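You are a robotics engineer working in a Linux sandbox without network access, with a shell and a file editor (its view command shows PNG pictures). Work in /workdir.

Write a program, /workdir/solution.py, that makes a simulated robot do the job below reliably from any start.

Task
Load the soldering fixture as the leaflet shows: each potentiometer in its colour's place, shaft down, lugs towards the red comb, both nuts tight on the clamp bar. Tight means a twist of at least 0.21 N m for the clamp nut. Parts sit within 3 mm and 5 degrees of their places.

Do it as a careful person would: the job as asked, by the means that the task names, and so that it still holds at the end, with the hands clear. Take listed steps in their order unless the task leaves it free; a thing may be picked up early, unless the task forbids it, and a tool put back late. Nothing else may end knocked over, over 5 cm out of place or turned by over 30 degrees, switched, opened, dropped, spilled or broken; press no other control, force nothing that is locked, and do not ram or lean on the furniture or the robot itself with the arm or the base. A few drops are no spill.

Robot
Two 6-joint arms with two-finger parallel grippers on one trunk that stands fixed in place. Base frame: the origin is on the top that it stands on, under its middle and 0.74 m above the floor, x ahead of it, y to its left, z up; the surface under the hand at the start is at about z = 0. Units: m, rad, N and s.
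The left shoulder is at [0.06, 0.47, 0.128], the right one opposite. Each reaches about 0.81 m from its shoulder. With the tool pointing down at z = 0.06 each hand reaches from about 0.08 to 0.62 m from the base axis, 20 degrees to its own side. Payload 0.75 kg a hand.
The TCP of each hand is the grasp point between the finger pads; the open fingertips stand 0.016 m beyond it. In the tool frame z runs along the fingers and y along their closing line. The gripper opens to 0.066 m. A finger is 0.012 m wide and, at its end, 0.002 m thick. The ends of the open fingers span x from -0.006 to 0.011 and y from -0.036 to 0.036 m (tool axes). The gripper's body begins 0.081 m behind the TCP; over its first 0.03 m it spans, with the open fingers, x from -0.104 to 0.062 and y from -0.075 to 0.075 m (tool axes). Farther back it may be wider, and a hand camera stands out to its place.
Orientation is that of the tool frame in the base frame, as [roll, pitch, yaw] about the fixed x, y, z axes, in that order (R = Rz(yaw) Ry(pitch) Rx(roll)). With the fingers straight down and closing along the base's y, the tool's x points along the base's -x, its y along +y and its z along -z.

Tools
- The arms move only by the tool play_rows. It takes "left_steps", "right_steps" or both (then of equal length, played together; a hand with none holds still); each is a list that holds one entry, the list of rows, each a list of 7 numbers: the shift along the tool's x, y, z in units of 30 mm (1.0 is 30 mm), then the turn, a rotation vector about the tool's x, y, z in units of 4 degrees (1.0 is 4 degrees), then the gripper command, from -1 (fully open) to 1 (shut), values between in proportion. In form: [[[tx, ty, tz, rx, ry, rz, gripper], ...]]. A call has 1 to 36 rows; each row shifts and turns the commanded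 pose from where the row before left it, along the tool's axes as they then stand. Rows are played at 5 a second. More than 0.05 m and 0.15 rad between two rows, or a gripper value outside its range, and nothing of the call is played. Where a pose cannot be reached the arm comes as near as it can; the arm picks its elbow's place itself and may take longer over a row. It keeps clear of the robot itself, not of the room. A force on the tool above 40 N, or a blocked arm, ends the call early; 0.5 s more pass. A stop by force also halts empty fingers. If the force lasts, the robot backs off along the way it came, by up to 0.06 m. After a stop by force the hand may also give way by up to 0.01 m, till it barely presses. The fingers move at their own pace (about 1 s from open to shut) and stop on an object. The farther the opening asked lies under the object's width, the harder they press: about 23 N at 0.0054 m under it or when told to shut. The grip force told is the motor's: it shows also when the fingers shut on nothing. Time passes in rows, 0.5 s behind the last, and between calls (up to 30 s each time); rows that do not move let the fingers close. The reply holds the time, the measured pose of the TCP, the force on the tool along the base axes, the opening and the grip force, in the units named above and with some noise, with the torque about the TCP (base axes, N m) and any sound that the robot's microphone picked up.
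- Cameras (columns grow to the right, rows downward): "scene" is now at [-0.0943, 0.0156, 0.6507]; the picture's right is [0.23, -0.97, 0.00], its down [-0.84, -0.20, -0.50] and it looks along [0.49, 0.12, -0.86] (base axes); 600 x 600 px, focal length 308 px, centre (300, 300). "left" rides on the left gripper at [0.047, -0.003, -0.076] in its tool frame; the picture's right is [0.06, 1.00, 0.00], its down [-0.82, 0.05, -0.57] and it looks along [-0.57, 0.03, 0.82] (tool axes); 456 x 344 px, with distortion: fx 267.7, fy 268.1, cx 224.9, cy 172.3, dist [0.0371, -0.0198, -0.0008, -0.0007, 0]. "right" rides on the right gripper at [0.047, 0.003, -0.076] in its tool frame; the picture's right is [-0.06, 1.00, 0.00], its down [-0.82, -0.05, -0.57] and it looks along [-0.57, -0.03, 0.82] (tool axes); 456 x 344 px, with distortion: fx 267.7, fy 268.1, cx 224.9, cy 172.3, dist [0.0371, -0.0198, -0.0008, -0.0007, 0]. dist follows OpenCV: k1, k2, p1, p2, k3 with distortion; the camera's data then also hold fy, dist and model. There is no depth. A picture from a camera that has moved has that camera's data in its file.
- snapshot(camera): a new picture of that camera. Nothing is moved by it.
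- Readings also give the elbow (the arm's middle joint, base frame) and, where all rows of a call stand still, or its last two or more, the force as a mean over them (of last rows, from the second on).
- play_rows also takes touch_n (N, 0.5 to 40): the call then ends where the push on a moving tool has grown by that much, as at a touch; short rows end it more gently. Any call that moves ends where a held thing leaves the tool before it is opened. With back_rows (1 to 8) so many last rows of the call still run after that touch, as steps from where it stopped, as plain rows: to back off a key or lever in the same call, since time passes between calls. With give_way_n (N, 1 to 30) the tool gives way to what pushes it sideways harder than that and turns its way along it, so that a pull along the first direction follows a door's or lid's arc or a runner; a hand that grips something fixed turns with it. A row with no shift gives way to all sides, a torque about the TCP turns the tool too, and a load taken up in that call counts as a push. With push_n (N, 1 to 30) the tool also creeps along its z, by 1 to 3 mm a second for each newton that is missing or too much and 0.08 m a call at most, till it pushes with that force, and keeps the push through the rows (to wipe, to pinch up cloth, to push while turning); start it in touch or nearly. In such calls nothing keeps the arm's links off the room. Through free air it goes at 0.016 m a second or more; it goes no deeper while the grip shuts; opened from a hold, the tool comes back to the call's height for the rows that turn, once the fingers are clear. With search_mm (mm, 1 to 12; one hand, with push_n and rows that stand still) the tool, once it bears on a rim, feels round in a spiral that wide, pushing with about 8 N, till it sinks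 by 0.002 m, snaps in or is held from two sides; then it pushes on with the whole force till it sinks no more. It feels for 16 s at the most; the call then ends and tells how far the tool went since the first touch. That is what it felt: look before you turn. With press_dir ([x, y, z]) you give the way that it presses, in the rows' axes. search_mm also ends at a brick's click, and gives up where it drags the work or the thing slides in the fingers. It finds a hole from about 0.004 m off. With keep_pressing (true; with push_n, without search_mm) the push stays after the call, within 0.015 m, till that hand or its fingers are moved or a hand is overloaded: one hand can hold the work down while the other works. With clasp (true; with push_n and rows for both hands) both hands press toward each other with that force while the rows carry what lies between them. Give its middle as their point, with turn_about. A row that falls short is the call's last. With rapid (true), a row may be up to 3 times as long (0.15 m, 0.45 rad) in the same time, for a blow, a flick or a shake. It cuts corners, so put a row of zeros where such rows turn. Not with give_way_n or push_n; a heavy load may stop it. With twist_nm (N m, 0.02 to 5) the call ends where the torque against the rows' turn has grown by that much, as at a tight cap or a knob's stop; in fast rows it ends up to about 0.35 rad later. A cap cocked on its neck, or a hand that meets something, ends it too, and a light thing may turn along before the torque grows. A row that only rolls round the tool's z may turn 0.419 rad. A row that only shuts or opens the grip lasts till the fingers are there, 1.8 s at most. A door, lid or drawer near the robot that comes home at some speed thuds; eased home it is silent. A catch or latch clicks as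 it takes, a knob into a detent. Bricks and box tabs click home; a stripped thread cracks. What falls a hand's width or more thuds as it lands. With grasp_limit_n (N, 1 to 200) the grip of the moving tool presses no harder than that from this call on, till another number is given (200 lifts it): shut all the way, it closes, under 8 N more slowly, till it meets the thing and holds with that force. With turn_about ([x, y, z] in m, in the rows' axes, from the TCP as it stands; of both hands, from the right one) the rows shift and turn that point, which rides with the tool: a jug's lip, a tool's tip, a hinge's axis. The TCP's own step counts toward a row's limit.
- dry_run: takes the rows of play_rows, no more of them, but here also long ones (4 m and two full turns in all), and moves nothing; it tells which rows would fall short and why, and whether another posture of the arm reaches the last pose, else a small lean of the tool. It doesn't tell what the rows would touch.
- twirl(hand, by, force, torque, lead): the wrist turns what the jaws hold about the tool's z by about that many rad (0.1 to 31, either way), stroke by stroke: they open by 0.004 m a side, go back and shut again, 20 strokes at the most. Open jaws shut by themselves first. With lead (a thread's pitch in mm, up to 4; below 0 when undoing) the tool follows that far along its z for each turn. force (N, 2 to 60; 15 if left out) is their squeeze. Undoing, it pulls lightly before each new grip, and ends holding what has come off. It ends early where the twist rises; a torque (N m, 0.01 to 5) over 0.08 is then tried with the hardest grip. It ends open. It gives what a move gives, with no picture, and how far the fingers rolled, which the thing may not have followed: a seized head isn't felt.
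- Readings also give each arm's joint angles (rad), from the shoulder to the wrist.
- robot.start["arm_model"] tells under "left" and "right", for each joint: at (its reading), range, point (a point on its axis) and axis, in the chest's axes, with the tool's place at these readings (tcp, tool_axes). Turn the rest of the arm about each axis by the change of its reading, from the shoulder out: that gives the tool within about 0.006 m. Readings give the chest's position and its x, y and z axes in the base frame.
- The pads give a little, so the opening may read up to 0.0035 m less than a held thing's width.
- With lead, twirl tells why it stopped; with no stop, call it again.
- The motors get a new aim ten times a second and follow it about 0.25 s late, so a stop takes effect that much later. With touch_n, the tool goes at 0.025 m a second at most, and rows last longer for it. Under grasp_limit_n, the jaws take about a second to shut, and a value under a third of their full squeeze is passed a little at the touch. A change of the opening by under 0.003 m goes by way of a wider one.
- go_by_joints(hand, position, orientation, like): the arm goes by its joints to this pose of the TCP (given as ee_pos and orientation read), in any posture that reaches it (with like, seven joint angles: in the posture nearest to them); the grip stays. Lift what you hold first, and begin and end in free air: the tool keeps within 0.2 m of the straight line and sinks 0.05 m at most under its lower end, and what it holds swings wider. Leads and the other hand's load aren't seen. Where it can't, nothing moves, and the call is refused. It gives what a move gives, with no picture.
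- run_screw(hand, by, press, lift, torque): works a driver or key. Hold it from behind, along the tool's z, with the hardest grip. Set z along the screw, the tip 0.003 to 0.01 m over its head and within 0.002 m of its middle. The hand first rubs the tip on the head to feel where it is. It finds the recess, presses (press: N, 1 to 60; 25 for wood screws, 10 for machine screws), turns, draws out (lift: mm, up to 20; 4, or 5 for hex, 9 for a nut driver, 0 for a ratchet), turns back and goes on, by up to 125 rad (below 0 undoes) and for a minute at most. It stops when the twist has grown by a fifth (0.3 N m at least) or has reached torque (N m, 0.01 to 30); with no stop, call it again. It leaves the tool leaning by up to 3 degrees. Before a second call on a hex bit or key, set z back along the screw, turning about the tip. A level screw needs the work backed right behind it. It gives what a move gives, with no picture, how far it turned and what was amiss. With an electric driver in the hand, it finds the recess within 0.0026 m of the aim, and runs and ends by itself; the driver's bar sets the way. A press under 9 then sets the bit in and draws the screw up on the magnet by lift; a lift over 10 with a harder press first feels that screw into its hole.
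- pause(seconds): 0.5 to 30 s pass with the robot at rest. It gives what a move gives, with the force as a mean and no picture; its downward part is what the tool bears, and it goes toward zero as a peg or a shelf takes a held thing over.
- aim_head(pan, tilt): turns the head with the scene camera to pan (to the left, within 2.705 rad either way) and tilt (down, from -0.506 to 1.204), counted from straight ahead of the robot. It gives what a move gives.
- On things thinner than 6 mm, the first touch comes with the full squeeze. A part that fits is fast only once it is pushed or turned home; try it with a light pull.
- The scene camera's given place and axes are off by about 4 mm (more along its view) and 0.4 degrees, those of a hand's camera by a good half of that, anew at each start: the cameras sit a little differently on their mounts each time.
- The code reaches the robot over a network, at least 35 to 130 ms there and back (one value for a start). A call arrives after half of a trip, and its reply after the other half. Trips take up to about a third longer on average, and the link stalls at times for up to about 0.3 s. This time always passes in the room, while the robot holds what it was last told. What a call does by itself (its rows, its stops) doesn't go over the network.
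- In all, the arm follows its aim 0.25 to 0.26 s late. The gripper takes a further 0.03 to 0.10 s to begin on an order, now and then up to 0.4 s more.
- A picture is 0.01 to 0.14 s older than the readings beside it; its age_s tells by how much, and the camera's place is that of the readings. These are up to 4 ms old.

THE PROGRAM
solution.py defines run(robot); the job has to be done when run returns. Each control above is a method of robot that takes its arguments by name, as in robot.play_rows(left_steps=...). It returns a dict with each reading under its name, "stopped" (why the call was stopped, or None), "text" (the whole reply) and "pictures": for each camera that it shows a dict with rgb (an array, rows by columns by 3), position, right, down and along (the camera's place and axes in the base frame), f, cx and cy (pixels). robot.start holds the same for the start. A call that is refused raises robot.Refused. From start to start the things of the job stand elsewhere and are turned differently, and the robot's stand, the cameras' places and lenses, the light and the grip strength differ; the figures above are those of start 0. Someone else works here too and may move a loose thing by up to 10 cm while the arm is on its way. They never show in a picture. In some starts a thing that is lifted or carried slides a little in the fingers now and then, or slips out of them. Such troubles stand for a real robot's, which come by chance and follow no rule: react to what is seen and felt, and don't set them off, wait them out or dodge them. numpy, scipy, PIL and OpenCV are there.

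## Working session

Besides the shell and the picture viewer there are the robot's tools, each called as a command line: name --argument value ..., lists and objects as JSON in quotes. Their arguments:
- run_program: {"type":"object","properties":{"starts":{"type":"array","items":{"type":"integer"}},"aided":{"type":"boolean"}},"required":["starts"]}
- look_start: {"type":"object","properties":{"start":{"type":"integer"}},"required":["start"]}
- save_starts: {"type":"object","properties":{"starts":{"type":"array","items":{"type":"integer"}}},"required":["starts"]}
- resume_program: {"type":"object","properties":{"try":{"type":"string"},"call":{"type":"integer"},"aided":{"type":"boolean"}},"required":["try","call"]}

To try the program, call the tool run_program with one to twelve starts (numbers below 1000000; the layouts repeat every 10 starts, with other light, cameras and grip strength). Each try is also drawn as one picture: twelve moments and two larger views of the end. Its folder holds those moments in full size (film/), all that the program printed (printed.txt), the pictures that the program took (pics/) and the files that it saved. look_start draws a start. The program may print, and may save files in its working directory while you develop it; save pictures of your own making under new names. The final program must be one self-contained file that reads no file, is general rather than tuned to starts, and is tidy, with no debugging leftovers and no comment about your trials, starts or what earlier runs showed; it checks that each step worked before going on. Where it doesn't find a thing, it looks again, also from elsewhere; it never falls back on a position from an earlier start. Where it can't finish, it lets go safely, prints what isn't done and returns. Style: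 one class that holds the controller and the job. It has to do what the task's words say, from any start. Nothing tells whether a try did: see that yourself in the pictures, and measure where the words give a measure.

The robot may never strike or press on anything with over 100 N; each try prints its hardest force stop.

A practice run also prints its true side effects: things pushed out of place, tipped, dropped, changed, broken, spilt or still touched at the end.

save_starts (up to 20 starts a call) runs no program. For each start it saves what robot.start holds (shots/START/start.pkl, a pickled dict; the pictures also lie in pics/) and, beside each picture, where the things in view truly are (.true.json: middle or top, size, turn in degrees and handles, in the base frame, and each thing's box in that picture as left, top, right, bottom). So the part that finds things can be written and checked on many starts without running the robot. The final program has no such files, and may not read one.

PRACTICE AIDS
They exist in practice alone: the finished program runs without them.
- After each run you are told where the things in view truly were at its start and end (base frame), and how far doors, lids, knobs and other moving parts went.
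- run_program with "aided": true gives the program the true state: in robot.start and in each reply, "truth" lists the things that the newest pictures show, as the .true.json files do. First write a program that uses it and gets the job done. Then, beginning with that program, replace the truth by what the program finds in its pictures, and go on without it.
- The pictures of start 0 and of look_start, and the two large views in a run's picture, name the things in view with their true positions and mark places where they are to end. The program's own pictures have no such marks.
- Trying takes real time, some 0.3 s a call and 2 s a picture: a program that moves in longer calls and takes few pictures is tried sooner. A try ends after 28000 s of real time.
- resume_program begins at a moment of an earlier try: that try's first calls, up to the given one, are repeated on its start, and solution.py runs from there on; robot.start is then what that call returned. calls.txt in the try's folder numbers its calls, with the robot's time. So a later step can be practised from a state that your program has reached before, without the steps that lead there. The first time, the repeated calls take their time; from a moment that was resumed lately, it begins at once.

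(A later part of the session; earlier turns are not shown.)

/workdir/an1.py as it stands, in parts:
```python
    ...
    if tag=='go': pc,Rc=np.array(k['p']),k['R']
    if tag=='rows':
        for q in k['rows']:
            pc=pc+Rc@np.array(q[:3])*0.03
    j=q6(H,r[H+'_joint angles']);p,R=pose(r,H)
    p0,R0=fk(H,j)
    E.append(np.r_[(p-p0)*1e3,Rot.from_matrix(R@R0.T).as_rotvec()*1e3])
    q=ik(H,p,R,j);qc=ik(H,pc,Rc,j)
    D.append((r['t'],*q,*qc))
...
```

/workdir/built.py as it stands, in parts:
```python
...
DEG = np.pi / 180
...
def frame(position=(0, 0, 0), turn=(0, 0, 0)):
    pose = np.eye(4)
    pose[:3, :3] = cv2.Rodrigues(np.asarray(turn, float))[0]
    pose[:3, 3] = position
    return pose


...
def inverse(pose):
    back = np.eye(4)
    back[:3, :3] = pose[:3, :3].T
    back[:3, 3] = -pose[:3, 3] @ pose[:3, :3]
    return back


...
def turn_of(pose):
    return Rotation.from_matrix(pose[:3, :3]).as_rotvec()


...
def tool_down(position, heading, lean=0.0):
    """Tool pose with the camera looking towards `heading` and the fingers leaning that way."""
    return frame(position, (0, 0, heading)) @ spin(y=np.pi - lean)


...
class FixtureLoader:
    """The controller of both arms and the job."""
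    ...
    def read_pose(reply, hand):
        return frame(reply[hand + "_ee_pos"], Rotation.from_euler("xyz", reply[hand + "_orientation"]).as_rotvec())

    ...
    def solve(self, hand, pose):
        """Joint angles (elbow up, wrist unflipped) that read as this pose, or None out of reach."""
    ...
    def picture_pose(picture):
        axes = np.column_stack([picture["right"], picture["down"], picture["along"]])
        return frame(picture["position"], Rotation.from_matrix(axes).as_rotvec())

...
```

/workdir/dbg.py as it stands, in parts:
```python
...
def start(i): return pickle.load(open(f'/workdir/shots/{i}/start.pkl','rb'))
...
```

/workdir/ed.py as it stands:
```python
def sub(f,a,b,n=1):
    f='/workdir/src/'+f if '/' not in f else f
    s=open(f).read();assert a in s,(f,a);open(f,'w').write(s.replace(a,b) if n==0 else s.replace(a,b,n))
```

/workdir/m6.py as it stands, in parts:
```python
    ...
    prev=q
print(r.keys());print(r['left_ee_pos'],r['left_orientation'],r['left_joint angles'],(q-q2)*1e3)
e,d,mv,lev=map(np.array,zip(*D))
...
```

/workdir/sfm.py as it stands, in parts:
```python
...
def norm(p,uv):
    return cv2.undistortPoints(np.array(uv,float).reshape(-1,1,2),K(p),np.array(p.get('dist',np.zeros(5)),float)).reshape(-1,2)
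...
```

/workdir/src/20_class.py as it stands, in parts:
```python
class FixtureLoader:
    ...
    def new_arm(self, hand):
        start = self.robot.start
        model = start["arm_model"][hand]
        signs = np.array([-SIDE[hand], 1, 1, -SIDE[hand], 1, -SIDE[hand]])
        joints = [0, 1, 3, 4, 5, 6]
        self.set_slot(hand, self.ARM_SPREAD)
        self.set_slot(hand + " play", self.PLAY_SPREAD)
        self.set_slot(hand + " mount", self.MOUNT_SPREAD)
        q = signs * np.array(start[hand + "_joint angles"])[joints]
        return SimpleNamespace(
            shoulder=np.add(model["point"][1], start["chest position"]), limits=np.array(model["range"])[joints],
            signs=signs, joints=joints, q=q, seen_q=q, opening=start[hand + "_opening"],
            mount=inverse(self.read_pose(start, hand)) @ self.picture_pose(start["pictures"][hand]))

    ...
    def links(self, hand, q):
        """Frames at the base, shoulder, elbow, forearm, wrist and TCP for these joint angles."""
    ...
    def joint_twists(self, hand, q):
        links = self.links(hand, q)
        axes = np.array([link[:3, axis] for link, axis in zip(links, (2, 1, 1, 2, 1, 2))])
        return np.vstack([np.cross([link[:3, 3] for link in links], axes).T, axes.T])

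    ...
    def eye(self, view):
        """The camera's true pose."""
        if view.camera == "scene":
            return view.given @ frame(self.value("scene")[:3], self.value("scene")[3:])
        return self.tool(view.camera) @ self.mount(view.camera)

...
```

```bash
cd /workdir; python3 - <<'EOF'
from ed import sub
sub('./m6.py',"print(r.keys());print(r['left_ee_pos'],r['left_orientation'],r['left_joint angles'],(q-q2)*1e3)","")
sub('./m6.py',"    prev=q\n","""    if tag=='rows':
        for row in k['rows']: P=P@frame(np.array(row[:3])*.03,np.array(row[3:6])*4*DEG)
        qc=L.solve('left',P)
        if i==11:q0=qc
        if 11<=i<50:print(i,(qc-q0)*1e3,(q-q0)*1e3,(q2-q)*1e3,np.round(q/(2*np.pi/4096),1)%1)
    prev=q
""")
EOF
python3 m6.py
```

```text
[[-3.05 -1.82  0.03 -3.05 -1.83 -3.05]
 [ 3.05  1.22  3.11  3.05  2.2   3.05]] [0.06 0.47 0.13]
[[-3.05 -1.82  0.03 -3.05 -1.83 -3.05]
 [ 3.05  1.22  3.11  3.05  2.2   3.05]] [ 0.06 -0.47  0.13]
11 [0. 0. 0. 0. 0. 0.] [-1.4   4.26 13.84 -0.   -5.7  -1.4 ] [-1.5  -1.55  0.2   1.58 -1.23 -1.26] [0.1 0.2 0.9 0.  0.  0.1]
12 [ 1.87  2.05 -2.89  0.    0.85  1.87] [-1.4   4.26 11.84 -0.   -5.7  -1.4 ] [-0.58 -0.99  1.4   1.57 -1.   -2.53] [0.1 0.2 0.6 0.  0.  0.1]
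13 [ 3.74  4.1  -5.8   0.    1.71  3.74] [ 1.6   4.26  9.84 -0.   -3.7   1.6 ] [-0.23 -0.34  0.41  1.62 -0.67 -0.01] [0.1 0.2 0.3 0.  0.3 0.1]
14 [ 5.6   6.15 -8.72  0.    2.57  5.6 ] [ 1.6   7.26  7.84 -0.   -3.7   1.6 ] [ 0.1  -1.08  0.23  1.6  -0.74 -1.85] [0.1 0.1 0.  0.  0.3 0.1]
15 [  7.46   8.22 -11.65   0.     3.44   7.46] [ 3.6   7.26  6.84 -0.   -3.7   3.6 ] [-0.48 -0.44 -0.02  1.64 -0.14 -0.26] [0.4 0.1 0.4 0.  0.3 0.4]
16 [  9.31  10.29 -14.6    0.     4.31   9.31] [ 6.6   9.26  4.84 -0.   -3.7   6.6 ] [-0.26 -0.08  0.69  1.67 -1.21 -0.04] [0.3 0.4 0.1 0.  0.3 0.3]
17 [ 11.16  12.36 -17.56   0.     5.19  11.16] [ 8.6  14.26 -2.16 -0.   -3.7   8.6 ] [0.34 0.55 0.68 1.7  0.17 0.55] [0.6 0.7 0.5 0.  0.3 0.6]
18 [ 13.    14.45 -20.53   0.     6.08  13.  ] [ 8.6  16.26 -2.16 -0.   -3.7   8.6 ] [ 1.17 -1.86  0.92  0.39 -1.2   1.69] [0.6 0.  0.5 0.  0.3 0.6]
19 [ 11.16  12.36 -17.56   0.     5.19  11.16] [ 8.6  16.26 -4.16 -0.   -3.7   8.6 ] [ 1.36 -1.74  2.39  0.39 -0.8   1.87] [0.6 0.  0.2 0.  0.3 0.6]
20 [  9.31  10.29 -14.6    0.     4.31   9.31] [ 8.6  16.26 -4.16 -0.   -3.7   8.6 ] [ 1.36 -1.74  2.39  0.39 -0.8   1.87] [0.6 0.  0.2 0.  0.3 0.6]
21 [  7.46   8.22 -11.65   0.     3.44   7.46] [ 8.6  16.26 -4.16 -0.   -3.7   8.6 ] [ 1.36 -1.74  2.39  0.39 -0.8   1.87] [0.6 0.  0.2 0.  0.3 0.6]
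22 [ 5.6   6.15 -8.72  0.    2.57  5.6 ] [ 8.6  16.26 -2.16 -0.   -3.7   8.6 ] [ 0.57 -0.87 -0.5   1.68  0.76 -1.4 ] [0.6 0.  0.5 0.  0.3 0.6]
23 [ 3.74  4.1  -5.8   0.    1.71  3.74] [ 6.6  16.26 -2.16 -0.   -3.7   5.6 ] [-0.14 -0.37 -0.53  1.65  0.3  -1.1 ] [0.3 0.  0.5 0.  0.3 0.7]
24 [ 1.87  2.05 -2.89  0.    0.85  1.87] [ 3.6  16.26 -0.16 -0.   -3.7   3.6 ] [-0.09 -1.13 -1.44  1.62 -0.03 -2.05] [0.4 0.  0.8 0.  0.3 0.4]
25 [0. 0. 0. 0. 0. 0.] [ 1.6  16.26  2.84 -0.   -3.7   1.6 ] [-0.25 -1.77  0.3   2.6   0.25 -2.43] [0.1 0.  0.8 0.  0.3 0.1]
26 [-1.88 -2.04  2.88  0.   -0.84 -1.88] [-0.4  16.26  2.84 -0.   -3.7  -1.4 ] [ 0.12 -0.39 -0.63  0.98  1.06 -0.65] [0.8 0.  0.8 0.  0.3 0.1]
27 [-3.76 -4.07  5.75  0.   -1.68 -3.76] [-1.4  14.26  7.84 -0.   -3.7  -3.4 ] [-1.15 -0.19  1.46  2.09 -1.26 -1.17] [0.1 0.7 0.  0.  0.3 0.8]
28 [-5.66 -6.1   8.61  0.   -2.51 -5.66] [-5.4  14.26  9.84 -0.   -5.7  -5.4 ] [ 0.52  0.76 -1.22  2.04  0.46 -1.5 ] [0.5 0.7 0.3 0.  0.  0.5]
29 [-4.13 -8.61 12.14  0.   -3.53 -4.13] [-5.4  14.26 11.84 -0.   -5.7  -7.4 ] [ 0.07 -0.12 -0.2   1.72  1.14  0.16] [0.5 0.7 0.6 0.  0.  0.2]
30 [ -2.59 -11.11  15.66   0.    -4.55  -2.59] [-5.4  14.26 20.84 -0.   -6.7  -5.4 ] [ 0.12  0.45 -1.27  1.74  0.05 -1.73] [0.5 0.7 0.5 0.  0.3 0.5]
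31 [ -1.05 -13.61  19.16   0.    -5.55  -1.05] [-5.4  14.26 20.84 -0.   -6.7  -7.4 ] [ 0.08  0.09 -0.41  1.74 -0.45  0.24] [0.5 0.7 0.5 0.  0.3 0.2]
32 [  0.5  -16.1   22.65   0.    -6.55   0.5 ] [-5.4  14.26 23.84 -0.   -6.7  -5.4 ] [ 0.43 -1.38  1.15  2.24 -1.37 -1.52] [0.5 0.7 0.5 0.  0.3 0.5]
33 [  2.05 -18.58  26.13   0.    -7.54   2.05] [-1.4  14.26 25.84 -0.   -6.7  -3.4 ] [-1.08 -0.09 -1.6   2.01  0.9  -0.93] [0.1 0.7 0.8 0.  0.3 0.8]
34 [  3.61 -21.07  29.59   0.    -8.52   3.61] [-0.4  14.26 27.84  2.   -6.7  -0.4 ] [ 0.91 -0.41  0.72 -0.83 -1.06 -0.69] [0.8 0.7 0.1 0.3 0.3 0.8]
35 [  5.18 -23.54  33.04   0.    -9.5    5.18] [-0.4  12.26 32.84  2.   -8.7  -0.4 ] [ 0.59  0.06 -0.31 -0.34  0.67 -1.11] [0.8 0.4 0.3 0.3 0.  0.8]
36 [  6.75 -26.02  36.48   0.   -10.47   6.75] [ 3.6  11.26 35.84  2.   -8.7   1.6 ] [-0.7  -1.23  2.05 -0.24 -2.4  -0.43] [0.4 0.7 0.3 0.3 0.  0.1]
37 [  5.18 -23.54  33.04   0.    -9.5    5.18] [ 3.6  11.26 35.84  2.   -8.7   1.6 ] [-0.74 -1.68  2.69 -0.24 -2.59 -0.46] [0.4 0.7 0.3 0.3 0.  0.1]
38 [  3.61 -21.07  29.59   0.    -8.52   3.61] [ 3.6  11.26 35.84  2.   -8.7   1.6 ] [-0.74 -1.86  2.26 -0.24 -1.97 -0.46] [0.4 0.7 0.3 0.3 0.  0.1]
39 [  2.05 -18.58  26.13   0.    -7.54   2.05] [ 3.6  11.26 35.84  2.   -8.7   1.6 ] [-0.55 -1.84  1.54 -0.23 -1.27 -0.27] [0.4 0.7 0.3 0.3 0.  0.1]
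40 [  0.5  -16.1   22.65   0.    -6.55   0.5 ] [ 3.6   9.26 35.84  2.   -8.7   1.6 ] [-1.01  0.53 -0.38 -0.25  0.28 -0.73] [0.4 0.4 0.3 0.3 0.  0.1]
41 [ -1.05 -13.61  19.16   0.    -5.55  -1.05] [-0.4   9.26 32.84  2.   -8.7  -1.4 ] [ 0.07 -0.32 -0.09 -0.56 -1.15 -0.65] [0.8 0.4 0.3 0.3 0.  0.1]
42 [ -2.59 -11.11  15.66   0.    -4.55  -2.59] [-0.4   9.26 28.84  2.   -8.7  -1.4 ] [-0.77 -0.52  2.08  0.36 -1.15 -1.75] [0.8 0.4 0.7 0.3 0.  0.1]
43 [-4.13 -8.61 12.14  0.   -3.53 -4.13] [-1.4   9.26 25.84  2.   -5.7  -3.4 ] [-0.35 -0.41 -0.3  -0.96 -0.44 -0.01] [0.1 0.4 0.8 0.3 0.  0.8]
44 [-5.66 -6.1   8.61  0.   -2.51 -5.66] [-3.4   9.26 23.84  2.   -5.7  -5.4 ] [-0.39 -0.57  0.17  0.59 -0.01 -0.46] [0.8 0.4 0.5 0.3 0.  0.5]
45 [-7.18 -3.59  5.07  0.   -1.48 -7.18] [-5.4   9.26 18.84  2.   -3.7  -7.4 ] [ 0.35 -0.33 -0.41 -1.23 -0.4   0.7 ] [0.5 0.4 0.2 0.3 0.3 0.2]
46 [-8.7  -1.07  1.51  0.   -0.44 -8.7 ] [-7.4   9.26 13.84  2.   -3.7  -8.4 ] [-0.56 -1.25  1.35 -0.01 -1.08 -1.56] [0.2 0.4 0.9 0.3 0.3 0.6]
47 [-8.7  -1.83 -0.84  0.    2.67 -8.7 ] [-7.4   9.26 11.84  2.    1.3  -8.4 ] [-0.44 -0.64 -0.58 -0.33  0.05 -1.33] [0.2 0.4 0.6 0.3 0.5 0.6]
48 [-8.7  -2.58 -3.2   0.    5.78 -8.7 ] [-8.4   9.26  6.84  2.    5.3  -8.4 ] [ 0.25 -1.12  0.94 -0.02 -2.8  -1.73] [0.6 0.4 0.4 0.3 0.2 0.6]
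49 [-8.7  -3.32 -5.58  0.    8.9  -8.7 ] [-8.4   9.26  2.84  2.    8.3  -8.4 ] [ 0.03 -0.2   1.6  -0.35 -0.58 -1.85] [0.6 0.4 0.8 0.3 0.1 0.6]
0 34 [ 0.   -6.15  0.    2.73] 16.40570769045967 0.0 0.0
1 31 [ -0.55 -16.76   2.7   17.78] 9.699731039843199 0.18 0.42
[-155.68  270.83 -196.22   89.97  448.99 -556.14  186.02] 9.049629127004541
2 36 [-77.53  14.69 -82.71  28.76] 5.670259775133778 0.27 0.32
3 31 [ 0.   -5.71  0.   -0.98] 9.796591326177952 0.0 0.0
4 33 [ 46.91  -3.49 -32.79   1.25] 5.171267580684542 -0.07 0.05
5 36 [  0.   -13.33   0.     9.11] 49.61243212849608 0.0 0.0
```

```bash
cd /workdir; cat > m7.py <<'EOF'
from dbg import *
s=start(0);L=FixtureLoader(SimpleNamespace(start=s));A=L.arms['left']
log=pickle.load(open('runs/004_start0/log.pkl','rb'))
Q=[];Z=[];W=[]
for i,(tag,r,k) in enumerate(log):
    if tag=='snap':
        p=r['pictures']['left'];q=L.solve('left',L.picture_pose(p)@inverse(A.mount));r0=log[i-1][1]
        Q.append(q);Z.append(A.signs*np.array(r0['left_joint angles'])[A.joints]);W.append(L.solve('left',L.read_pose(r0,'left')))
print({k:v for k,v in p.items() if k!='rgb'});print(r0)
Q,Z,W=map(np.array,(Q,Z,W))
print('cam-joint',(Q-Z).mean(0)*1e3,(Q-Z).std(0)*1e3);print('cam-pose',(Q-W).mean(0)*1e3,(Q-W).std(0)*1e3)
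Z=np.array([A.signs*np.array(r['left_joint angles'])[A.joints] for t,r,k in log if t!='snap'])
for nm,X in(('cam',Q),('joint',Z)):
  for j in range(6):
    st=np.linspace(1.1e-3,3.2e-3,20000);c=np.abs(np.exp(2j*np.pi*X[:,j,None]/st).mean(0));print(nm,j,round(st[c.argmax()]*1e3,4),round(c.max(),2),round(abs(np.exp(1j*X[:,j]*4096).mean()),2))
EOF
python3 m7.py; tail -5 runs/004_start0/printed.txt | cut -c1-1500
```

```text
{'position': array([0.28, 0.13, 0.27]), 'right': array([ 0.93, -0.35,  0.12]), 'down': array([-0.37, -0.83,  0.42]), 'along': array([-0.05, -0.44, -0.9 ]), 'f': 267.7, 'cx': 224.9, 'cy': 172.3, 'fy': 268.1, 'dist': array([ 0.04, -0.02, -0.  , -0.  ,  0.  ]), 'model': 'radial', 'age_s': 0.084}
{'stopped': None, 't': 200.1, 'left_ee_pos': [0.2728, 0.0978, 0.1877], 'left_orientation': [3.032, -0.176, 1.173], 'left_wrist_force': [-1.0, 4.7, -2.1], 'left_mean force': [-1.54, 4.08, -1.65], 'left_wrist_torque': [-0.06, 0.06, 0.02], 'left_opening': 0.066, 'left_grip_force': 0.0, 'left_joint angles': [1.147, 0.262, 0.0, 1.375, -0.204, 1.545, -0.824], 'left_elbow': [0.116, 0.3469, 0.402], 'right_ee_pos': [0.3957, -0.4703, 0.2046], 'right_orientation': [3.14, -0.009, -3.138], 'right_wrist_force': [0.2, 0.1, -0.2], 'right_mean force': [-0.19, 0.0, 0.02], 'right_wrist_torque': [-0.01, 0.01, -0.01], 'right_opening': 0.066, 'right_grip_force': 0.1, 'right_joint angles': [-0.002, -0.068, 0.0, 1.73, 0.002, 1.491, -0.007], 'right_elbow': [0.0989, -0.47, 0.431], 'chest position': [-0.0, -0.0, 0.1278], 'chest axes': [[1.0, 0.0, 0.0], [0.0, 1.0, 0.0], [0.0, 0.0, 1.0]], 'head pan, tilt': [0.234, 1.044], 'hardest press of base, trunk or arm so far': '81 N', 'stops so far': 1, 'pictures': {}}
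cam-joint [ 0.76 -0.85  0.39  1.04  0.18  0.49] [1.33 2.   2.68 0.93 1.05 1.21]
cam-pose [ 0.83 -0.7   0.78  0.82 -0.14  1.26] [1.09 2.09 2.94 0.63 1.2  1.23]
cam 0 1.3195 0.44 0.05
cam 1 3.0005 0.46 0.22
cam 2 3.0053 0.42 0.17
cam 3 1.2588 0.55 0.22
cam 4 1.5252 0.45 0.1
cam 5 1.1928 0.5 0.14
joint 0 2.3425 0.57 0.12
joint 1 1.746 0.72 0.08
joint 2 2.3413 0.53 0.07
joint 3 2.3429 0.68 0.28
joint 4 1.7462 0.49 0.27
joint 5 1.7454 0.55 0.13
right_elbow: [0.0989, -0.47, 0.431]
chest position: [-0.0, -0.0, 0.1278]
chest axes: [[1.0, 0.0, 0.0], [0.0, 1.0, 0.0], [0.0, 0.0, 1.0]]
head pan, tilt: [0.234, 1.044]
refused
```

```bash
cd /workdir; cat > src/30_motion.py <<'EOF'
    # ------------------------------------------------------------------ moving

    def note(self, reply):
        """Takes in a reply's readings; the fine TCP position sharpens the coarsely rounded angles."""
        for hand, arm in self.arms.items():
            q = arm.signs * np.array(reply[hand + "_joint angles"])[arm.joints]
            read, tcp, twists = self.read_pose(reply, hand), self.links(hand, q)[-1], self.joint_twists(hand, q)
            rows = np.vstack([12 * (twists[:3] + np.cross(twists[3:].T, tcp[:3, 3]).T), twists[3:], np.eye(6)])
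            misses = np.r_[12 * (read - tcp)[:3, 3], turn_of(read @ inverse(tcp)), np.zeros(6)]
            arm.q = q + np.linalg.lstsq(rows, misses, rcond=None)[0]
            arm.opening = reply[hand + "_opening"]
            arm.force = np.array(reply.get(hand + "_mean force", reply[hand + "_wrist_force"]))
        return reply

    def play(self, hand, aims, **options):
        """Commands these joint angles, one set a row; a row that would be too long is split."""
        arm = self.arms[hand]
        rows, ends = [], []
        for aim in aims:
            start = ends[-1] if ends else arm.aim
            step = inverse(self.links(hand, start)[-1]) @ self.links(hand, aim)[-1]
            parts = int(max(np.linalg.norm(step[:3, 3]) / 0.046, np.linalg.norm(turn_of(step)) / 0.14)) + 1
            for part in range(1, parts + 1):
                before = ends[-1] if ends else arm.aim
                ends.append(start + (aim - start) * part / parts)
                step = inverse(self.links(hand, before)[-1]) @ self.links(hand, ends[-1])[-1]
                rows.append([*(step[:3, 3] / 0.03).tolist(), *(turn_of(step) / (4 * DEG)).tolist(), arm.grip])
        for first in range(0, len(rows), 36):
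            reply = self.note(self.robot.play_rows(**{hand + "_steps": [rows[first:first + 36]]}, **options))
            arm.aim = ends[first:first + 36][-1]
            if reply["stopped"]:
                arm.aim = arm.q.copy()
                break
        return reply

EOF
python3 - <<'EOF'
from ed import sub
sub('20_class.py','q=q, seen_q=q, opening','q=q, seen_q=q, aim=q, grip=-1.0, opening')
EOF
cat > dev.py <<'EOF'

# ---------------------------------------------------------------- development only
import pickle, time, os, traceback
np.set_printoptions(precision=2, suppress=True, linewidth=200)
class Recorder:
    def __init__(self, robot):
        self._r = robot; self.log = []; self.start = robot.start; self.Refused = robot.Refused
    def __getattr__(self, name):
        f = getattr(self._r, name)
        def call(**k):
            try: r = f(**k)
            except self.Refused as e:
                self.log.append((name, k, {'refused': str(e)})); raise
            self.log.append((name, k, r)); return r
        return call
    def save(self):
        pickle.dump((self.start, self.log), open('log.pkl', 'wb'))
def run(robot):
    R = Recorder(robot)
    try: experiment(R)
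    except Exception: traceback.print_exc(); print(traceback.format_exc())
    R.save()
EOF
cat > build.py <<'EOF'
import sys,glob
s=''.join(open(f).read() for f in sorted(glob.glob('/workdir/src/[0-9]*.py')))
for f in sys.argv[1:]: s+='\n'+open(f).read()
compile(s,'s','exec');open('/workdir/solution.py','w').write(s)
EOF
cat > e1.py <<'EOF'
def experiment(R):
    print(os.getcwd(), os.listdir('.'), os.path.exists('/workdir/dbg.py'))
    L=FixtureLoader(R);H='left';A=L.arms[H];L.note(R.start)
    def jump(q):
        P=L.links(H,q)[-1]
        r=L.note(R.go_by_joints(hand=H,position=P[:3,3].tolist(),orientation=Rotation.from_matrix(P[:3,:3]).as_euler('xyz').tolist()));A.aim=q
    def line(q,n): return L.play(H,np.linspace(A.aim,q,n+1)[1:])
    def show(t): print(t,(A.q-A.aim)*1e3)
    q0=L.solve(H,tool_down((0.3,0.13,0.09),-1.0));jump(q0);show('jump')
    for size,n in((0.05,2),(0.05,6),(0.025,1),(0.025,4)):
      for s in (1,-1):
        d=s*np.array([1,1,-1,1,1,1])*np.array([.6,1.5,1.2,.6,.6,.6])
        for k in range(3):
            q=q0+L.random.normal(size=6)*0.002
            line(q-d*size,2);line(q,n);show(f'runup {size} {n} {s}')
    L.note(R.pause(seconds=1));show('pause');L.note(R.pause(seconds=3));show('pause')
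    for s in (1,-1):
        d=s*np.array([1,1,-1,1,1,1])
        line(A.aim+d*np.array([.02,.05,.04,.02,.02,.02]),2);b=A.q.copy();show('stairs')
        for k in range(12):
            line(A.aim+d*0.001,1);print('  ',k+1,(A.q-b)*d*1e3)
    r=R.dry_run(left_steps=[[[0,0,0,0,0,0,-1]]]);print(r,L.links(H,A.aim)[-1][:3,3]*1e3)
    for k in range(30):
        rr=L.random.uniform(.2,.55);a=L.random.uniform(-1.3,-.5) if rr>.33 else L.random.uniform(-1.2,0)
        q=L.solve(H,tool_down((.06+rr*np.cos(a),.47+rr*np.sin(a),L.random.uniform(.12,.15)),a+L.random.uniform(-1,1),L.random.uniform(-.3,.3)))
        if q is None or L.links(H,q)[-1][0,3]>.4: continue
        b=A.q;line(q,6);print('far',*np.round(A.q,4),*np.round(q,4),*np.round(b,4))
        for s in (1,-1):
            b=A.q;q=q+s*np.array([.03,-.06,.06,.03,.03,.03]);line(q,3);print('near',*np.round(A.q,4),*np.round(q,4),*np.round(b,4))
    jump(L.solve(H,tool_down((0.3,0.13,0.12),-1.0)))
    A.grip=1.0;r=L.play(H,[A.aim]);print(r['text'])
    A.grip=0;r=L.play(H,[A.aim])
    r=L.play(H,[A.aim+np.array([0,.02,0,0,0,0])*k for k in range(1,3)],touch_n=3);print(r['text'][:400]);show('touch')
    try:
        r=L.note(R.twirl(hand=H,by=3,force=10,torque=.3,lead=1));print(r['text']);show('twirl')
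    except R.Refused as e: print(e)
    print(R.dry_run(left_steps=[[[0,0,0,0,0,0,-1]]]))
EOF
python3 build.py dev.py e1.py
```

```text
(no output)
```

run_program --starts '[0]'

```text
start 0: the program ran to its end; ended at 208 s after 159 calls; force stops 0; side effects: none; picture: runs/005_start0/film.png
truly, at the start (base frame, m): nest bar middle [0.205, -0.105, 0.013], turned -4.0 degrees; clamp bar middle [0.225, -0.197, 0.007], turned 13.0 degrees; lead comb middle [0.294, -0.278, 0.014], turned -177.0 degrees; green potentiometer middle [0.141, 0.342, 0.016], turned 21.0 degrees; green potentiometer middle [0.395, 0.313, 0.016], turned 61.0 degrees; blue potentiometer middle [0.352, 0.523, 0.016], turned 94.0 degrees; green potentiometer middle [0.389, 0.175, 0.016], turned 38.0 degrees; blue potentiometer middle [0.44, 0.332, 0.016], turned -13.0 degrees; blue potentiometer middle [0.343, 0.28, 0.016], turned 44.0 degrees; green potentiometer middle [0.247, 0.542, 0.016], turned 86.0 degrees; blue potentiometer middle [0.157, 0.233, 0.016], turned -151.0 degrees; clamp nut middle [0.138, 0.082, 0.008], turned 68.0 degrees; clamp nut middle [0.377, 0.122, 0.008], turned 94.0 degrees; thumb nut middle [0.403, -0.468, 0.008], turned 90.0 degrees; thumb nut middle [0.338, -0.468, 0.008], turned 90.0 degrees; spacer middle [0.273, -0.468, 0.017], turned 90.0 degrees
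truly, at the end (base frame, m): nest bar middle [0.205, -0.105, 0.013], turned -4.0 degrees; clamp bar middle [0.225, -0.197, 0.007], turned 13.0 degrees; lead comb middle [0.294, -0.278, 0.014], turned -177.0 degrees; green potentiometer middle [0.141, 0.342, 0.016], turned 21.0 degrees; green potentiometer middle [0.395, 0.313, 0.016], turned 61.0 degrees; blue potentiometer middle [0.352, 0.523, 0.016], turned 94.0 degrees; green potentiometer middle [0.389, 0.175, 0.016], turned 38.0 degrees; blue potentiometer middle [0.44, 0.332, 0.016], turned -13.0 degrees; blue potentiometer middle [0.343, 0.28, 0.016], turned 44.0 degrees; green potentiometer middle [0.247, 0.542, 0.016], turned 86.0 degrees; blue potentiometer middle [0.157, 0.233, 0.016], turned -151.0 degrees; clamp nut middle [0.138, 0.082, 0.008], turned 68.0 degrees; clamp nut middle [0.377, 0.122, 0.008], turned 94.0 degrees; thumb nut middle [0.403, -0.468, 0.008], turned 90.0 degrees; thumb nut middle [0.338, -0.468, 0.008], turned 90.0 degrees; spacer middle [0.273, -0.468, 0.017], turned 90.0 degrees
0.1175
t: 201.8
left_ee_pos: [0.3002, 0.1314, 0.1158]
left_orientation: [-3.141, -0.009, 2.145]
left_wrist_force: [0.6, -0.9, 1.0]
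left_mean force: [0.41, 0.26, 1.11]
left_wrist_torque: [0.04, 0.09, -0.01]
left_opening: 0.0
left_grip_force: 18.0
left_joint angles: [0.955, 0.246, 0.0, 1.627, 0.0, 1.279, -0.044]
left_elbow: [0.1359, 0.3633, 0.4051]
right_ee_pos: [0.3958, -0.4703, 0.2046]
right_orientation: [3.14, -0.009, -3.138]
right_wrist_force: [-0.2, 0.0, -0.3]
right_mean force: [0.0, 0.06, 0.02]
right_wrist_torque: [-0.01, -0.03, 0.0]
right_opening: 0.066
right_grip_force: 0.0
right_joint angles: [-0.002, -0.068, 0.0, 1.73, 0.002, 1.491, -0.007]
right_elbow: [0.0989, -0.47, 0.431]
left joints allow a turn about the tool's z of: [2.967, -2.967]
chest position: [-0.0, -0.0, 0.1278]
chest axes: [[1.0, 0.0, 0.0], [0.0, 1.0, 0.0], [0.0, 0.0, 1.0]]
head pan, tilt: [0.234, 1.044]
hardest press of base, trunk or arm so far: 59 N
stops so far: 7
t: 204.1
left_ee_pos: [0.2993, 0.1321, 0.1026]
left_orientation: [-3.14, -0.044, 2.145]
left_wrist_force: [-0.3, 0.2, 0.8]
left_wrist_torque: [0.09, 0.01, -0.03]
left_opening: 0.033
left_grip_force: 0.0
left_joint angles: [0.955, 0.278, 0.0, 1.627, 0.0, 1.283, -0.042]
left_elbow: [0.1408, 0.3561, 0.3999]
right_ee_pos: [0.3958, -0.4703, 0.2046]
right_orientation: [3.14, -0.009, -3.138]
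right_wrist_
touch [ 1.46 -0.99  4.32  0.17  1.09 -1.95]
t: 207.7
left_ee_pos: [0.2983, 0.1318, 0.0998]
left_orientation: [-3.14, -0.052, 2.143]
left_wrist_force: [-1.4, -0.2, 0.9]
left_mean force: [-0.39, 0.66, 0.61]
left_wrist_torque: [0.1, 0.07, -0.02]
left_opening: 0.0
left_grip_force: 0.0
left_joint angles: [0.956, 0.284, 0.0, 1.627, 0.0, 1.285, -0.042]
left_elbow: [0.1409, 0.355, 0.399]
right_ee_pos: [0.3958, -0.4703, 0.2046]
right_orientation: [3.14, -0.009, -3.138]
right_wrist_force: [-0.3, -0.2, -0.8]
right_mean force: [0.03, -0.29, -0.14]
right_wrist_torque: [-0.01, -0.01, 0.03]
right_opening: 0.066
right_grip_force: 0.1
right_joint angles: [-0.002, -0.068, 0.0, 1.73, 0.002, 1.491, -0.007]
right_elbow: [0.0989, -0.47, 0.431]
chest position: [-0.0, -0.0, 0.1278]
chest axes: [[1.0, 0.0, 0.0], [0.0, 1.0, 0.0], [0.0, 0.0, 1.0]]
head pan, tilt: [0.234, 1.044]
hardest press of base, trunk or arm so far: 59 N
stops so far: 7
fingers rolled: 0.0
strokes: 0
stopped: the jaws are shut, and hold nothing
twirl [-0.8   5.98  4.01 -0.01  2.41 -2.06]
{'stopped': None, 'text': 'every row is in reach', 'every row is in reach': '', 'pictures': {}}
```

```bash
cd /workdir; grep -v -e ^far -e ^near runs/005_start0/printed.txt | head -62 | cut -c1-250; python3 - <<'EOF'
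import pickle
s,log=pickle.load(open('/workdir/runs/005_start0/log.pkl','rb'))
p=(0,None)
for i,(n,k,r) in enumerate(log):
    c=(r.get('stops so far',0),r.get('hardest press of base, trunk or arm so far'))
    if c!=p and 't' in r: print(i,n,r['stopped'],c,r['left_ee_pos'],r['left_elbow'],r['left_joint angles']);p=c
print(log[-1]);print([r for n,k,r in log if r.get('stopped')][0]['text'])
EOF
```

```text
/workdir/runs/005_start0 ['.link', 'solution.py', 'printed.txt', 'pics'] True
jump [ 3.24  1.79 15.07 -0.35  2.34 -0.96]
runup 0.05 2 1 [-6.77  7.12 10.86  2.03 -3.41 -7.54]
runup 0.05 2 1 [-2.83  4.38 16.97 -2.73 -9.73 -0.83]
runup 0.05 2 1 [-8.76  0.59 18.84 -0.46 -7.73 -6.34]
runup 0.05 2 -1 [ 1.7  37.03 -3.39  4.28  7.7  -0.38]
runup 0.05 2 -1 [-0.02 41.02 -9.12  5.06 11.03 -2.78]
runup 0.05 2 -1 [ 0.99 41.05 -4.15  4.23  6.48 -0.35]
runup 0.05 6 1 [-2.81  5.92 10.98 -1.21 -3.15 -3.56]
runup 0.05 6 1 [-1.8   2.46 14.93 -2.53 -2.91 -3.03]
runup 0.05 6 1 [-2.3   1.1  15.75 -0.85 -3.75 -3.69]
runup 0.05 6 -1 [ 3.19 42.8  -6.77  2.84  7.18  4.19]
runup 0.05 6 -1 [ 5.21 39.44 -5.1   2.05  9.33  5.33]
runup 0.05 6 -1 [ 5.65 37.8  -2.13 -0.92  6.27  8.35]
runup 0.025 1 1 [-2.68  4.31 14.63 -3.92 -1.12 -0.13]
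runup 0.025 1 1 [-4.24  3.   19.19 -2.85 -5.73  0.25]
runup 0.025 1 1 [-1.53  1.22 17.59 -1.25 -3.11 -0.81]
runup 0.025 1 -1 [ 6.46 39.28 -2.71  2.18  5.78 12.08]
runup 0.025 1 -1 [ 2.45 38.88 -1.21  6.2   3.16 -0.37]
runup 0.025 1 -1 [-0.27 39.73 -6.02  4.38  7.99 -0.53]
runup 0.025 4 1 [-3.42  2.04 17.56 -1.03 -3.86 -4.35]
runup 0.025 4 1 [-6.69 -0.05 16.28  0.76 -3.18 -2.53]
runup 0.025 4 1 [-6.26  2.81 13.43  3.33 -1.92 -5.03]
runup 0.025 4 -1 [ 1.52 39.31 -1.59  3.93  3.45  5.3 ]
runup 0.025 4 -1 [-1.99 38.74 -1.54  7.55  3.51  0.14]
runup 0.025 4 -1 [ 1.59 40.01  0.86  4.76  2.4   1.97]
pause [ 1.39 38.75  2.78  4.67  0.76  1.88]
pause [ 1.28 37.45  4.03  4.38  0.13  1.38]
stairs [ -3.05  -1.19  24.03  -1.98 -10.42   0.76]
   1 [0.04 3.32 3.62 3.9  1.69 0.33]
   2 [0.24 3.94 4.98 3.98 2.67 0.43]
   3 [0.36 5.75 5.52 4.11 2.82 0.47]
   4 [3.04 6.55 6.09 3.8  2.28 1.86]
   5 [3.31 8.61 8.1  7.29 4.92 2.39]
   6 [ 5.18 10.05 10.64  8.67  4.91  3.09]
   7 [ 5.73 10.64 11.9   8.07  5.62  3.48]
   8 [ 5.85 11.35 12.71  8.57  6.26  4.45]
   9 [ 9.73 11.7  13.64  8.14  6.83  6.97]
   10 [ 8.98 14.05 16.68 16.03 17.27  5.85]
   11 [ 8.98 15.77 19.36 16.03 18.63  5.86]
   12 [ 9.29 16.29 20.19 16.16 19.09  6.  ]
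stairs [ 1.   42.64 -0.08  4.11  2.57 -1.34]
   1 [ 2.48  6.73 10.48  0.34 10.6   3.25]
   2 [ 3.14  7.07 10.66  0.44 10.37  4.07]
   3 [ 5.4  10.63 10.31  0.65  9.51  6.14]
   4 [ 5.29 10.69 10.36  4.91  8.83  6.3 ]
   5 [ 5.34 11.42 11.17  4.92  9.14  6.32]
   6 [ 5.7  12.08 11.27  9.11 10.56  5.25]
   7 [ 5.68 12.46 11.76 10.84 12.72  5.42]
   8 [ 5.22 12.77 11.91 11.62 12.51  5.05]
   9 [ 5.38 13.06 12.   11.69 12.31  5.11]
   10 [ 7.42 13.46 12.52 11.49 12.58  4.67]
   11 [ 7.58 14.29 12.76 11.56 12.41  4.74]
   12 [ 8.99 15.02 13.09 11.56 12.43  6.44]
{'stopped': None, 'text': 'every row is in reach', 'every row is in reach': '', 'pictures': {}} [298.26 129.33  88.79]
t: 201.8
left_ee_pos: [0.3002, 0.1314, 0.1158]
left_orientation: [-3.141, -0.009, 2.145]
left_wrist_force: [0.6, -0.9, 1.0]
left_mean force: [0.41, 0.26, 1.11]
left_wrist_torque: [0.04, 0.09, -0.01]
left_opening: 0.0
82 play_rows stopped in row 3 (left hand): the arm was blocked (upper arm on something outside); the commanded pose is now the measured one (1, '41 N') [0.2587, 0.3909, 0.1054] [-0.018, 0.5141, 0.4202] [0.511, -0.494, 0.0, 2.473, -0.166, 1.035, 0.565]
83 play_rows stopped in row 3 (left hand): the arm was blocked (upper arm on something outside); the commanded pose is now the measured one (2, '48 N') [0.2671, 0.3776, 0.1128] [-0.018, 0.5141, 0.4202] [0.511, -0.494, 0.0, 2.449, -0.126, 1.0, 0.599]
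111 play_rows stopped in row 12 (left hand): the arm was blocked (upper arm on something outside); the commanded pose is now the measured one (3, '59 N') [0.1668, 0.2677, 0.1418] [0.0362, 0.5161, 0.4301] [1.084, -0.365, 0.0, 2.234, 0.002, 1.306, 0.279]
112 play_rows stopped in row 3 (left hand): the arm was blocked (upper arm on something outside); the commanded pose is now the measured one (4, '59 N') [0.1602, 0.2797, 0.1274] [0.0362, 0.5161, 0.4301] [1.084, -0.365, 0.0, 2.285, 0.003, 1.299, 0.262]
135 play_rows stopped in row 12 (left hand): the arm was blocked (upper arm on something outside); the commanded pose is now the measured one (5, '59 N') [0.248, 0.3013, 0.1246] [0.0209, 0.5121, 0.428] [0.824, -0.384, 0.0, 2.323, -0.134, 1.059, 0.606]
136 play_rows stopped in row 3 (left hand): the arm was blocked (upper arm on something outside); the commanded pose is now the measured one (6, '59 N') [0.2331, 0.3113, 0.1008] [0.027, 0.5081, 0.4299] [0.852, -0.361, 0.0, 2.386, -0.148, 1.052, 0.66]
138 play_rows stopped in row 1 (left hand): the arm was blocked (upper arm on something outside); the commanded pose is now the measured one (7, '59 N') [0.2385, 0.3127, 0.1065] [0.0208, 0.5121, 0.428] [0.82, -0.386, 0.002, 2.384, -0.134, 1.038, 0.648]
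('dry_run', {'left_steps': [[[0, 0, 0, 0, 0, 0, -1]]]}, {'stopped': None, 'text': 'every row is in reach', 'every row is in reach': '', 'pictures': {}})
t: 89.2
left_ee_pos: [0.2587, 0.3909, 0.1054]
left_orientation: [3.079, 0.185, 3.115]
left_wrist_force: [-1.8, 1.7, -1.7]
left_wrist_torque: [0.04, 0.04, 0.07]
left_opening: 0.066
left_grip_force: 0.1
left_joint angles: [0.511, -0.494, 0.0, 2.473, -0.166, 1.035, 0.565]
left_elbow: [-0.018, 0.5141, 0.4202]
right_ee_pos: [0.3958, -0.4702, 0.2046]
right_orientation: [3.14, -0.009, -3.14]
right_wrist_force: [0.3, 0.2, -0.7]
right_wrist_torque: [-0.02, 0.0, 0.02]
right_opening: 0.066
right_grip_force: 0.0
right_joint angles: [-0.002, -0.068, 0.0, 1.73, 0.002, 1.491, -0.005]
right_elbow: [0.0989, -0.47, 0.431]
left joints allow a turn about the tool's z of: [3.491, -2.443]
the left upper arm leant on something, up to 43 N
chest position: [-0.0, -0.0, 0.1278]
chest axes: [[1.0, 0.0001, 0.0], [-0.0001, 1.0, 0.0], [0.0, 0.0, 1.0]]
head pan, tilt: [0.234, 1.044]
hardest press of base, trunk or arm so far: 41 N
stops so far: 1
stopped in row 3 (left hand): the arm was blocked (upper arm on something outside); the commanded pose is now the measured one
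```

```bash
cd /workdir; cat > m8.py <<'EOF'
from dbg import *
s,log=pickle.load(open('runs/005_start0/log.pkl','rb'))
L=FixtureLoader(SimpleNamespace(start=s));H='left';A=L.arms[H];L.note(s)
D=[];prev=A.q
for i,(n,k,r) in enumerate(log):
    if 't' not in r: continue
    L.note(r)
    if n=='go_by_joints': P=frame(k['position'],Rotation.from_euler('xyz',k['orientation']).as_rotvec())
    if n=='play_rows':
        for row in k['left_steps'][0]: P=P@frame(np.array(row[:3])*.03,np.array(row[3:6])*4*DEG)
    if r['stopped']: P=L.links(H,A.q)[-1];prev=A.q;continue
    aim=L.solve(H,P);T=L.links(H,A.q)[-1];F=np.array(r['left_wrist_force']);M=np.array(r['left_wrist_torque'])
    tau=L.joint_twists(H,A.q).T@np.r_[F,M+np.cross(T[:3,3],F)]
    li=L.links(H,A.q);pts=np.array([x[:3,3] for x in li]);lev=(pts-pts[0])@li[0][:3,0]
    D.append((i,A.q-aim,tau,A.q-prev,lev,A.q));prev=A.q
I,e,tau,dq,lev,Q=map(np.array,zip(*D))
a=I<78
for j in range(6):
    c=np.polyfit(e[a,j],tau[a,j],1);print(j,'kp',c,'res Nm',np.std(tau[a,j]-np.polyval(c,e[a,j])),'res mrad',1e3*np.std(tau[a,j]-np.polyval(c,e[a,j]))/abs(c[0]))
for k in range(len(I)):
    if 51<=I[k]<=64: print(I[k],e[k]*1e3,tau[k])
b=(I>78)&(I<152)
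for j in range(6):
    ok=b&(np.abs(dq[:,j])>0.008);d=np.sign(dq[:,j]);el,wr,tc=lev[:,2],lev[:,4],lev[:,5]
    t={1:0.3*el+0.45*wr+0.25*tc,2:0.6*(wr-el)+.4*(tc-el),4:tc-wr}.get(j,el*0)
    for sg in (1,-1):
        o=ok&(d==sg);X=np.c_[t,np.ones(len(t))][o];y=e[o,j]*1e3;c=np.linalg.lstsq(X,y,rcond=None)[0];print(j,sg,o.sum(),c,np.std(y-X@c).round(1),t[o].min().round(2),t[o].max().round(2),'tau',tau[o,j].mean().round(2),tau[o,j].std().round(2))
EOF
python3 m8.py
```

```text
0 kp [15.43  0.04] res Nm 0.1974397095815075 res mrad 12.793577316134858
1 kp [-8.05  0.38] res Nm 0.20853722098175995 res mrad 25.90391454395732
2 kp [122.29  -0.89] res Nm 0.576022309748869 res mrad 4.710458125798994
3 kp [14.7  -0.01] res Nm 0.10070411040137235 res mrad 6.851251497877394
4 kp [-94.64  -0.16] res Nm 0.5621869768799417 res mrad 5.94005452706617
5 kp [2.07 0.  ] res Nm 0.024312734346637988 res mrad 11.76310240902953
51 [ -3.05  -1.19  24.03  -1.98 -10.42   0.76] [-0.05  0.02  0.94 -0.05  0.59 -0.01]
52 [-4.01  1.14 21.41  0.91 -9.72  0.09] [-0.14  0.5   1.45 -0.11  0.74 -0.02]
53 [-4.82  0.75 21.05 -0.   -9.75 -0.81] [-0.14  0.16  1.25 -0.15  0.72 -0.03]
54 [ -5.69   1.56  21.51  -0.87 -10.6   -1.77] [-0.12  0.26  1.4  -0.09  0.84 -0.03]
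55 [ -4.01   1.36  21.94  -2.19 -12.14  -1.38] [-0.12  0.31  1.09 -0.11  0.59  0.02]
56 [ -4.75   2.42  20.93   0.31 -10.5   -1.85] [-0.11  0.17  1.33 -0.09  0.79 -0.04]
57 [ -3.87   2.86  19.39   0.69 -11.51  -2.15] [-0.72  0.6   1.64 -0.38  0.82  0.  ]
58 [ -4.32   2.45  19.13  -0.91 -11.79  -2.76] [ 0.21  0.46  1.3   0.05  0.64 -0.01]
59 [ -5.2    2.16  19.32  -1.41 -12.15  -2.79] [-0.08  0.41  1.42 -0.08  0.75 -0.02]
60 [ -2.32   1.51  19.39  -2.84 -12.59  -1.27] [ 0.46  0.3   1.31  0.16  0.75 -0.03]
61 [-4.07  2.87 17.35  4.05 -3.14 -3.39] [0.08 0.34 1.64 0.03 0.94 0.02]
62 [-5.07  3.58 15.67  3.05 -2.79 -4.38] [-0.07  0.2   1.1  -0.05  0.65  0.02]
63 [-5.76  3.1  15.84  2.18 -3.33 -5.24] [ 0.26  0.48  1.29  0.06  0.65 -0.01]
64 [ 1.   42.64 -0.08  4.11  2.57 -1.34] [ 0.24 -0.12 -1.49  0.15 -0.95 -0.01]
0 1 32 [ 0.   -5.32] 4.3 0.0 0.0 tau -0.12 0.18
0 -1 34 [0.   1.58] 5.0 0.0 0.0 tau 0.06 0.23
1 1 33 [23.11 -9.34] 5.2 0.1 0.45 tau 0.37 0.22
1 -1 32 [69.72 11.32] 11.9 0.09 0.44 tau -0.1 0.26
2 1 30 [ 13.93 -18.42] 12.8 0.27 0.31 tau -1.33 0.28
2 -1 35 [-250.44   70.78] 14.3 0.27 0.31 tau 1.26 0.36
3 1 30 [0.   2.44] 6.9 0.0 0.0 tau -0.05 0.14
3 -1 35 [0.  6.1] 6.3 0.0 0.0 tau 0.05 0.11
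4 1 34 [60.71  4.85] 11.0 -0.07 0.04 tau -0.42 0.85
4 -1 32 [ 4.95 11.82] 10.6 -0.06 0.05 tau 0.38 0.86
5 1 32 [ 0.   -1.07] 5.7 0.0 0.0 tau -0.01 0.02
5 -1 33 [0.   6.14] 6.2 -0.0 -0.0 tau 0.01 0.02
```

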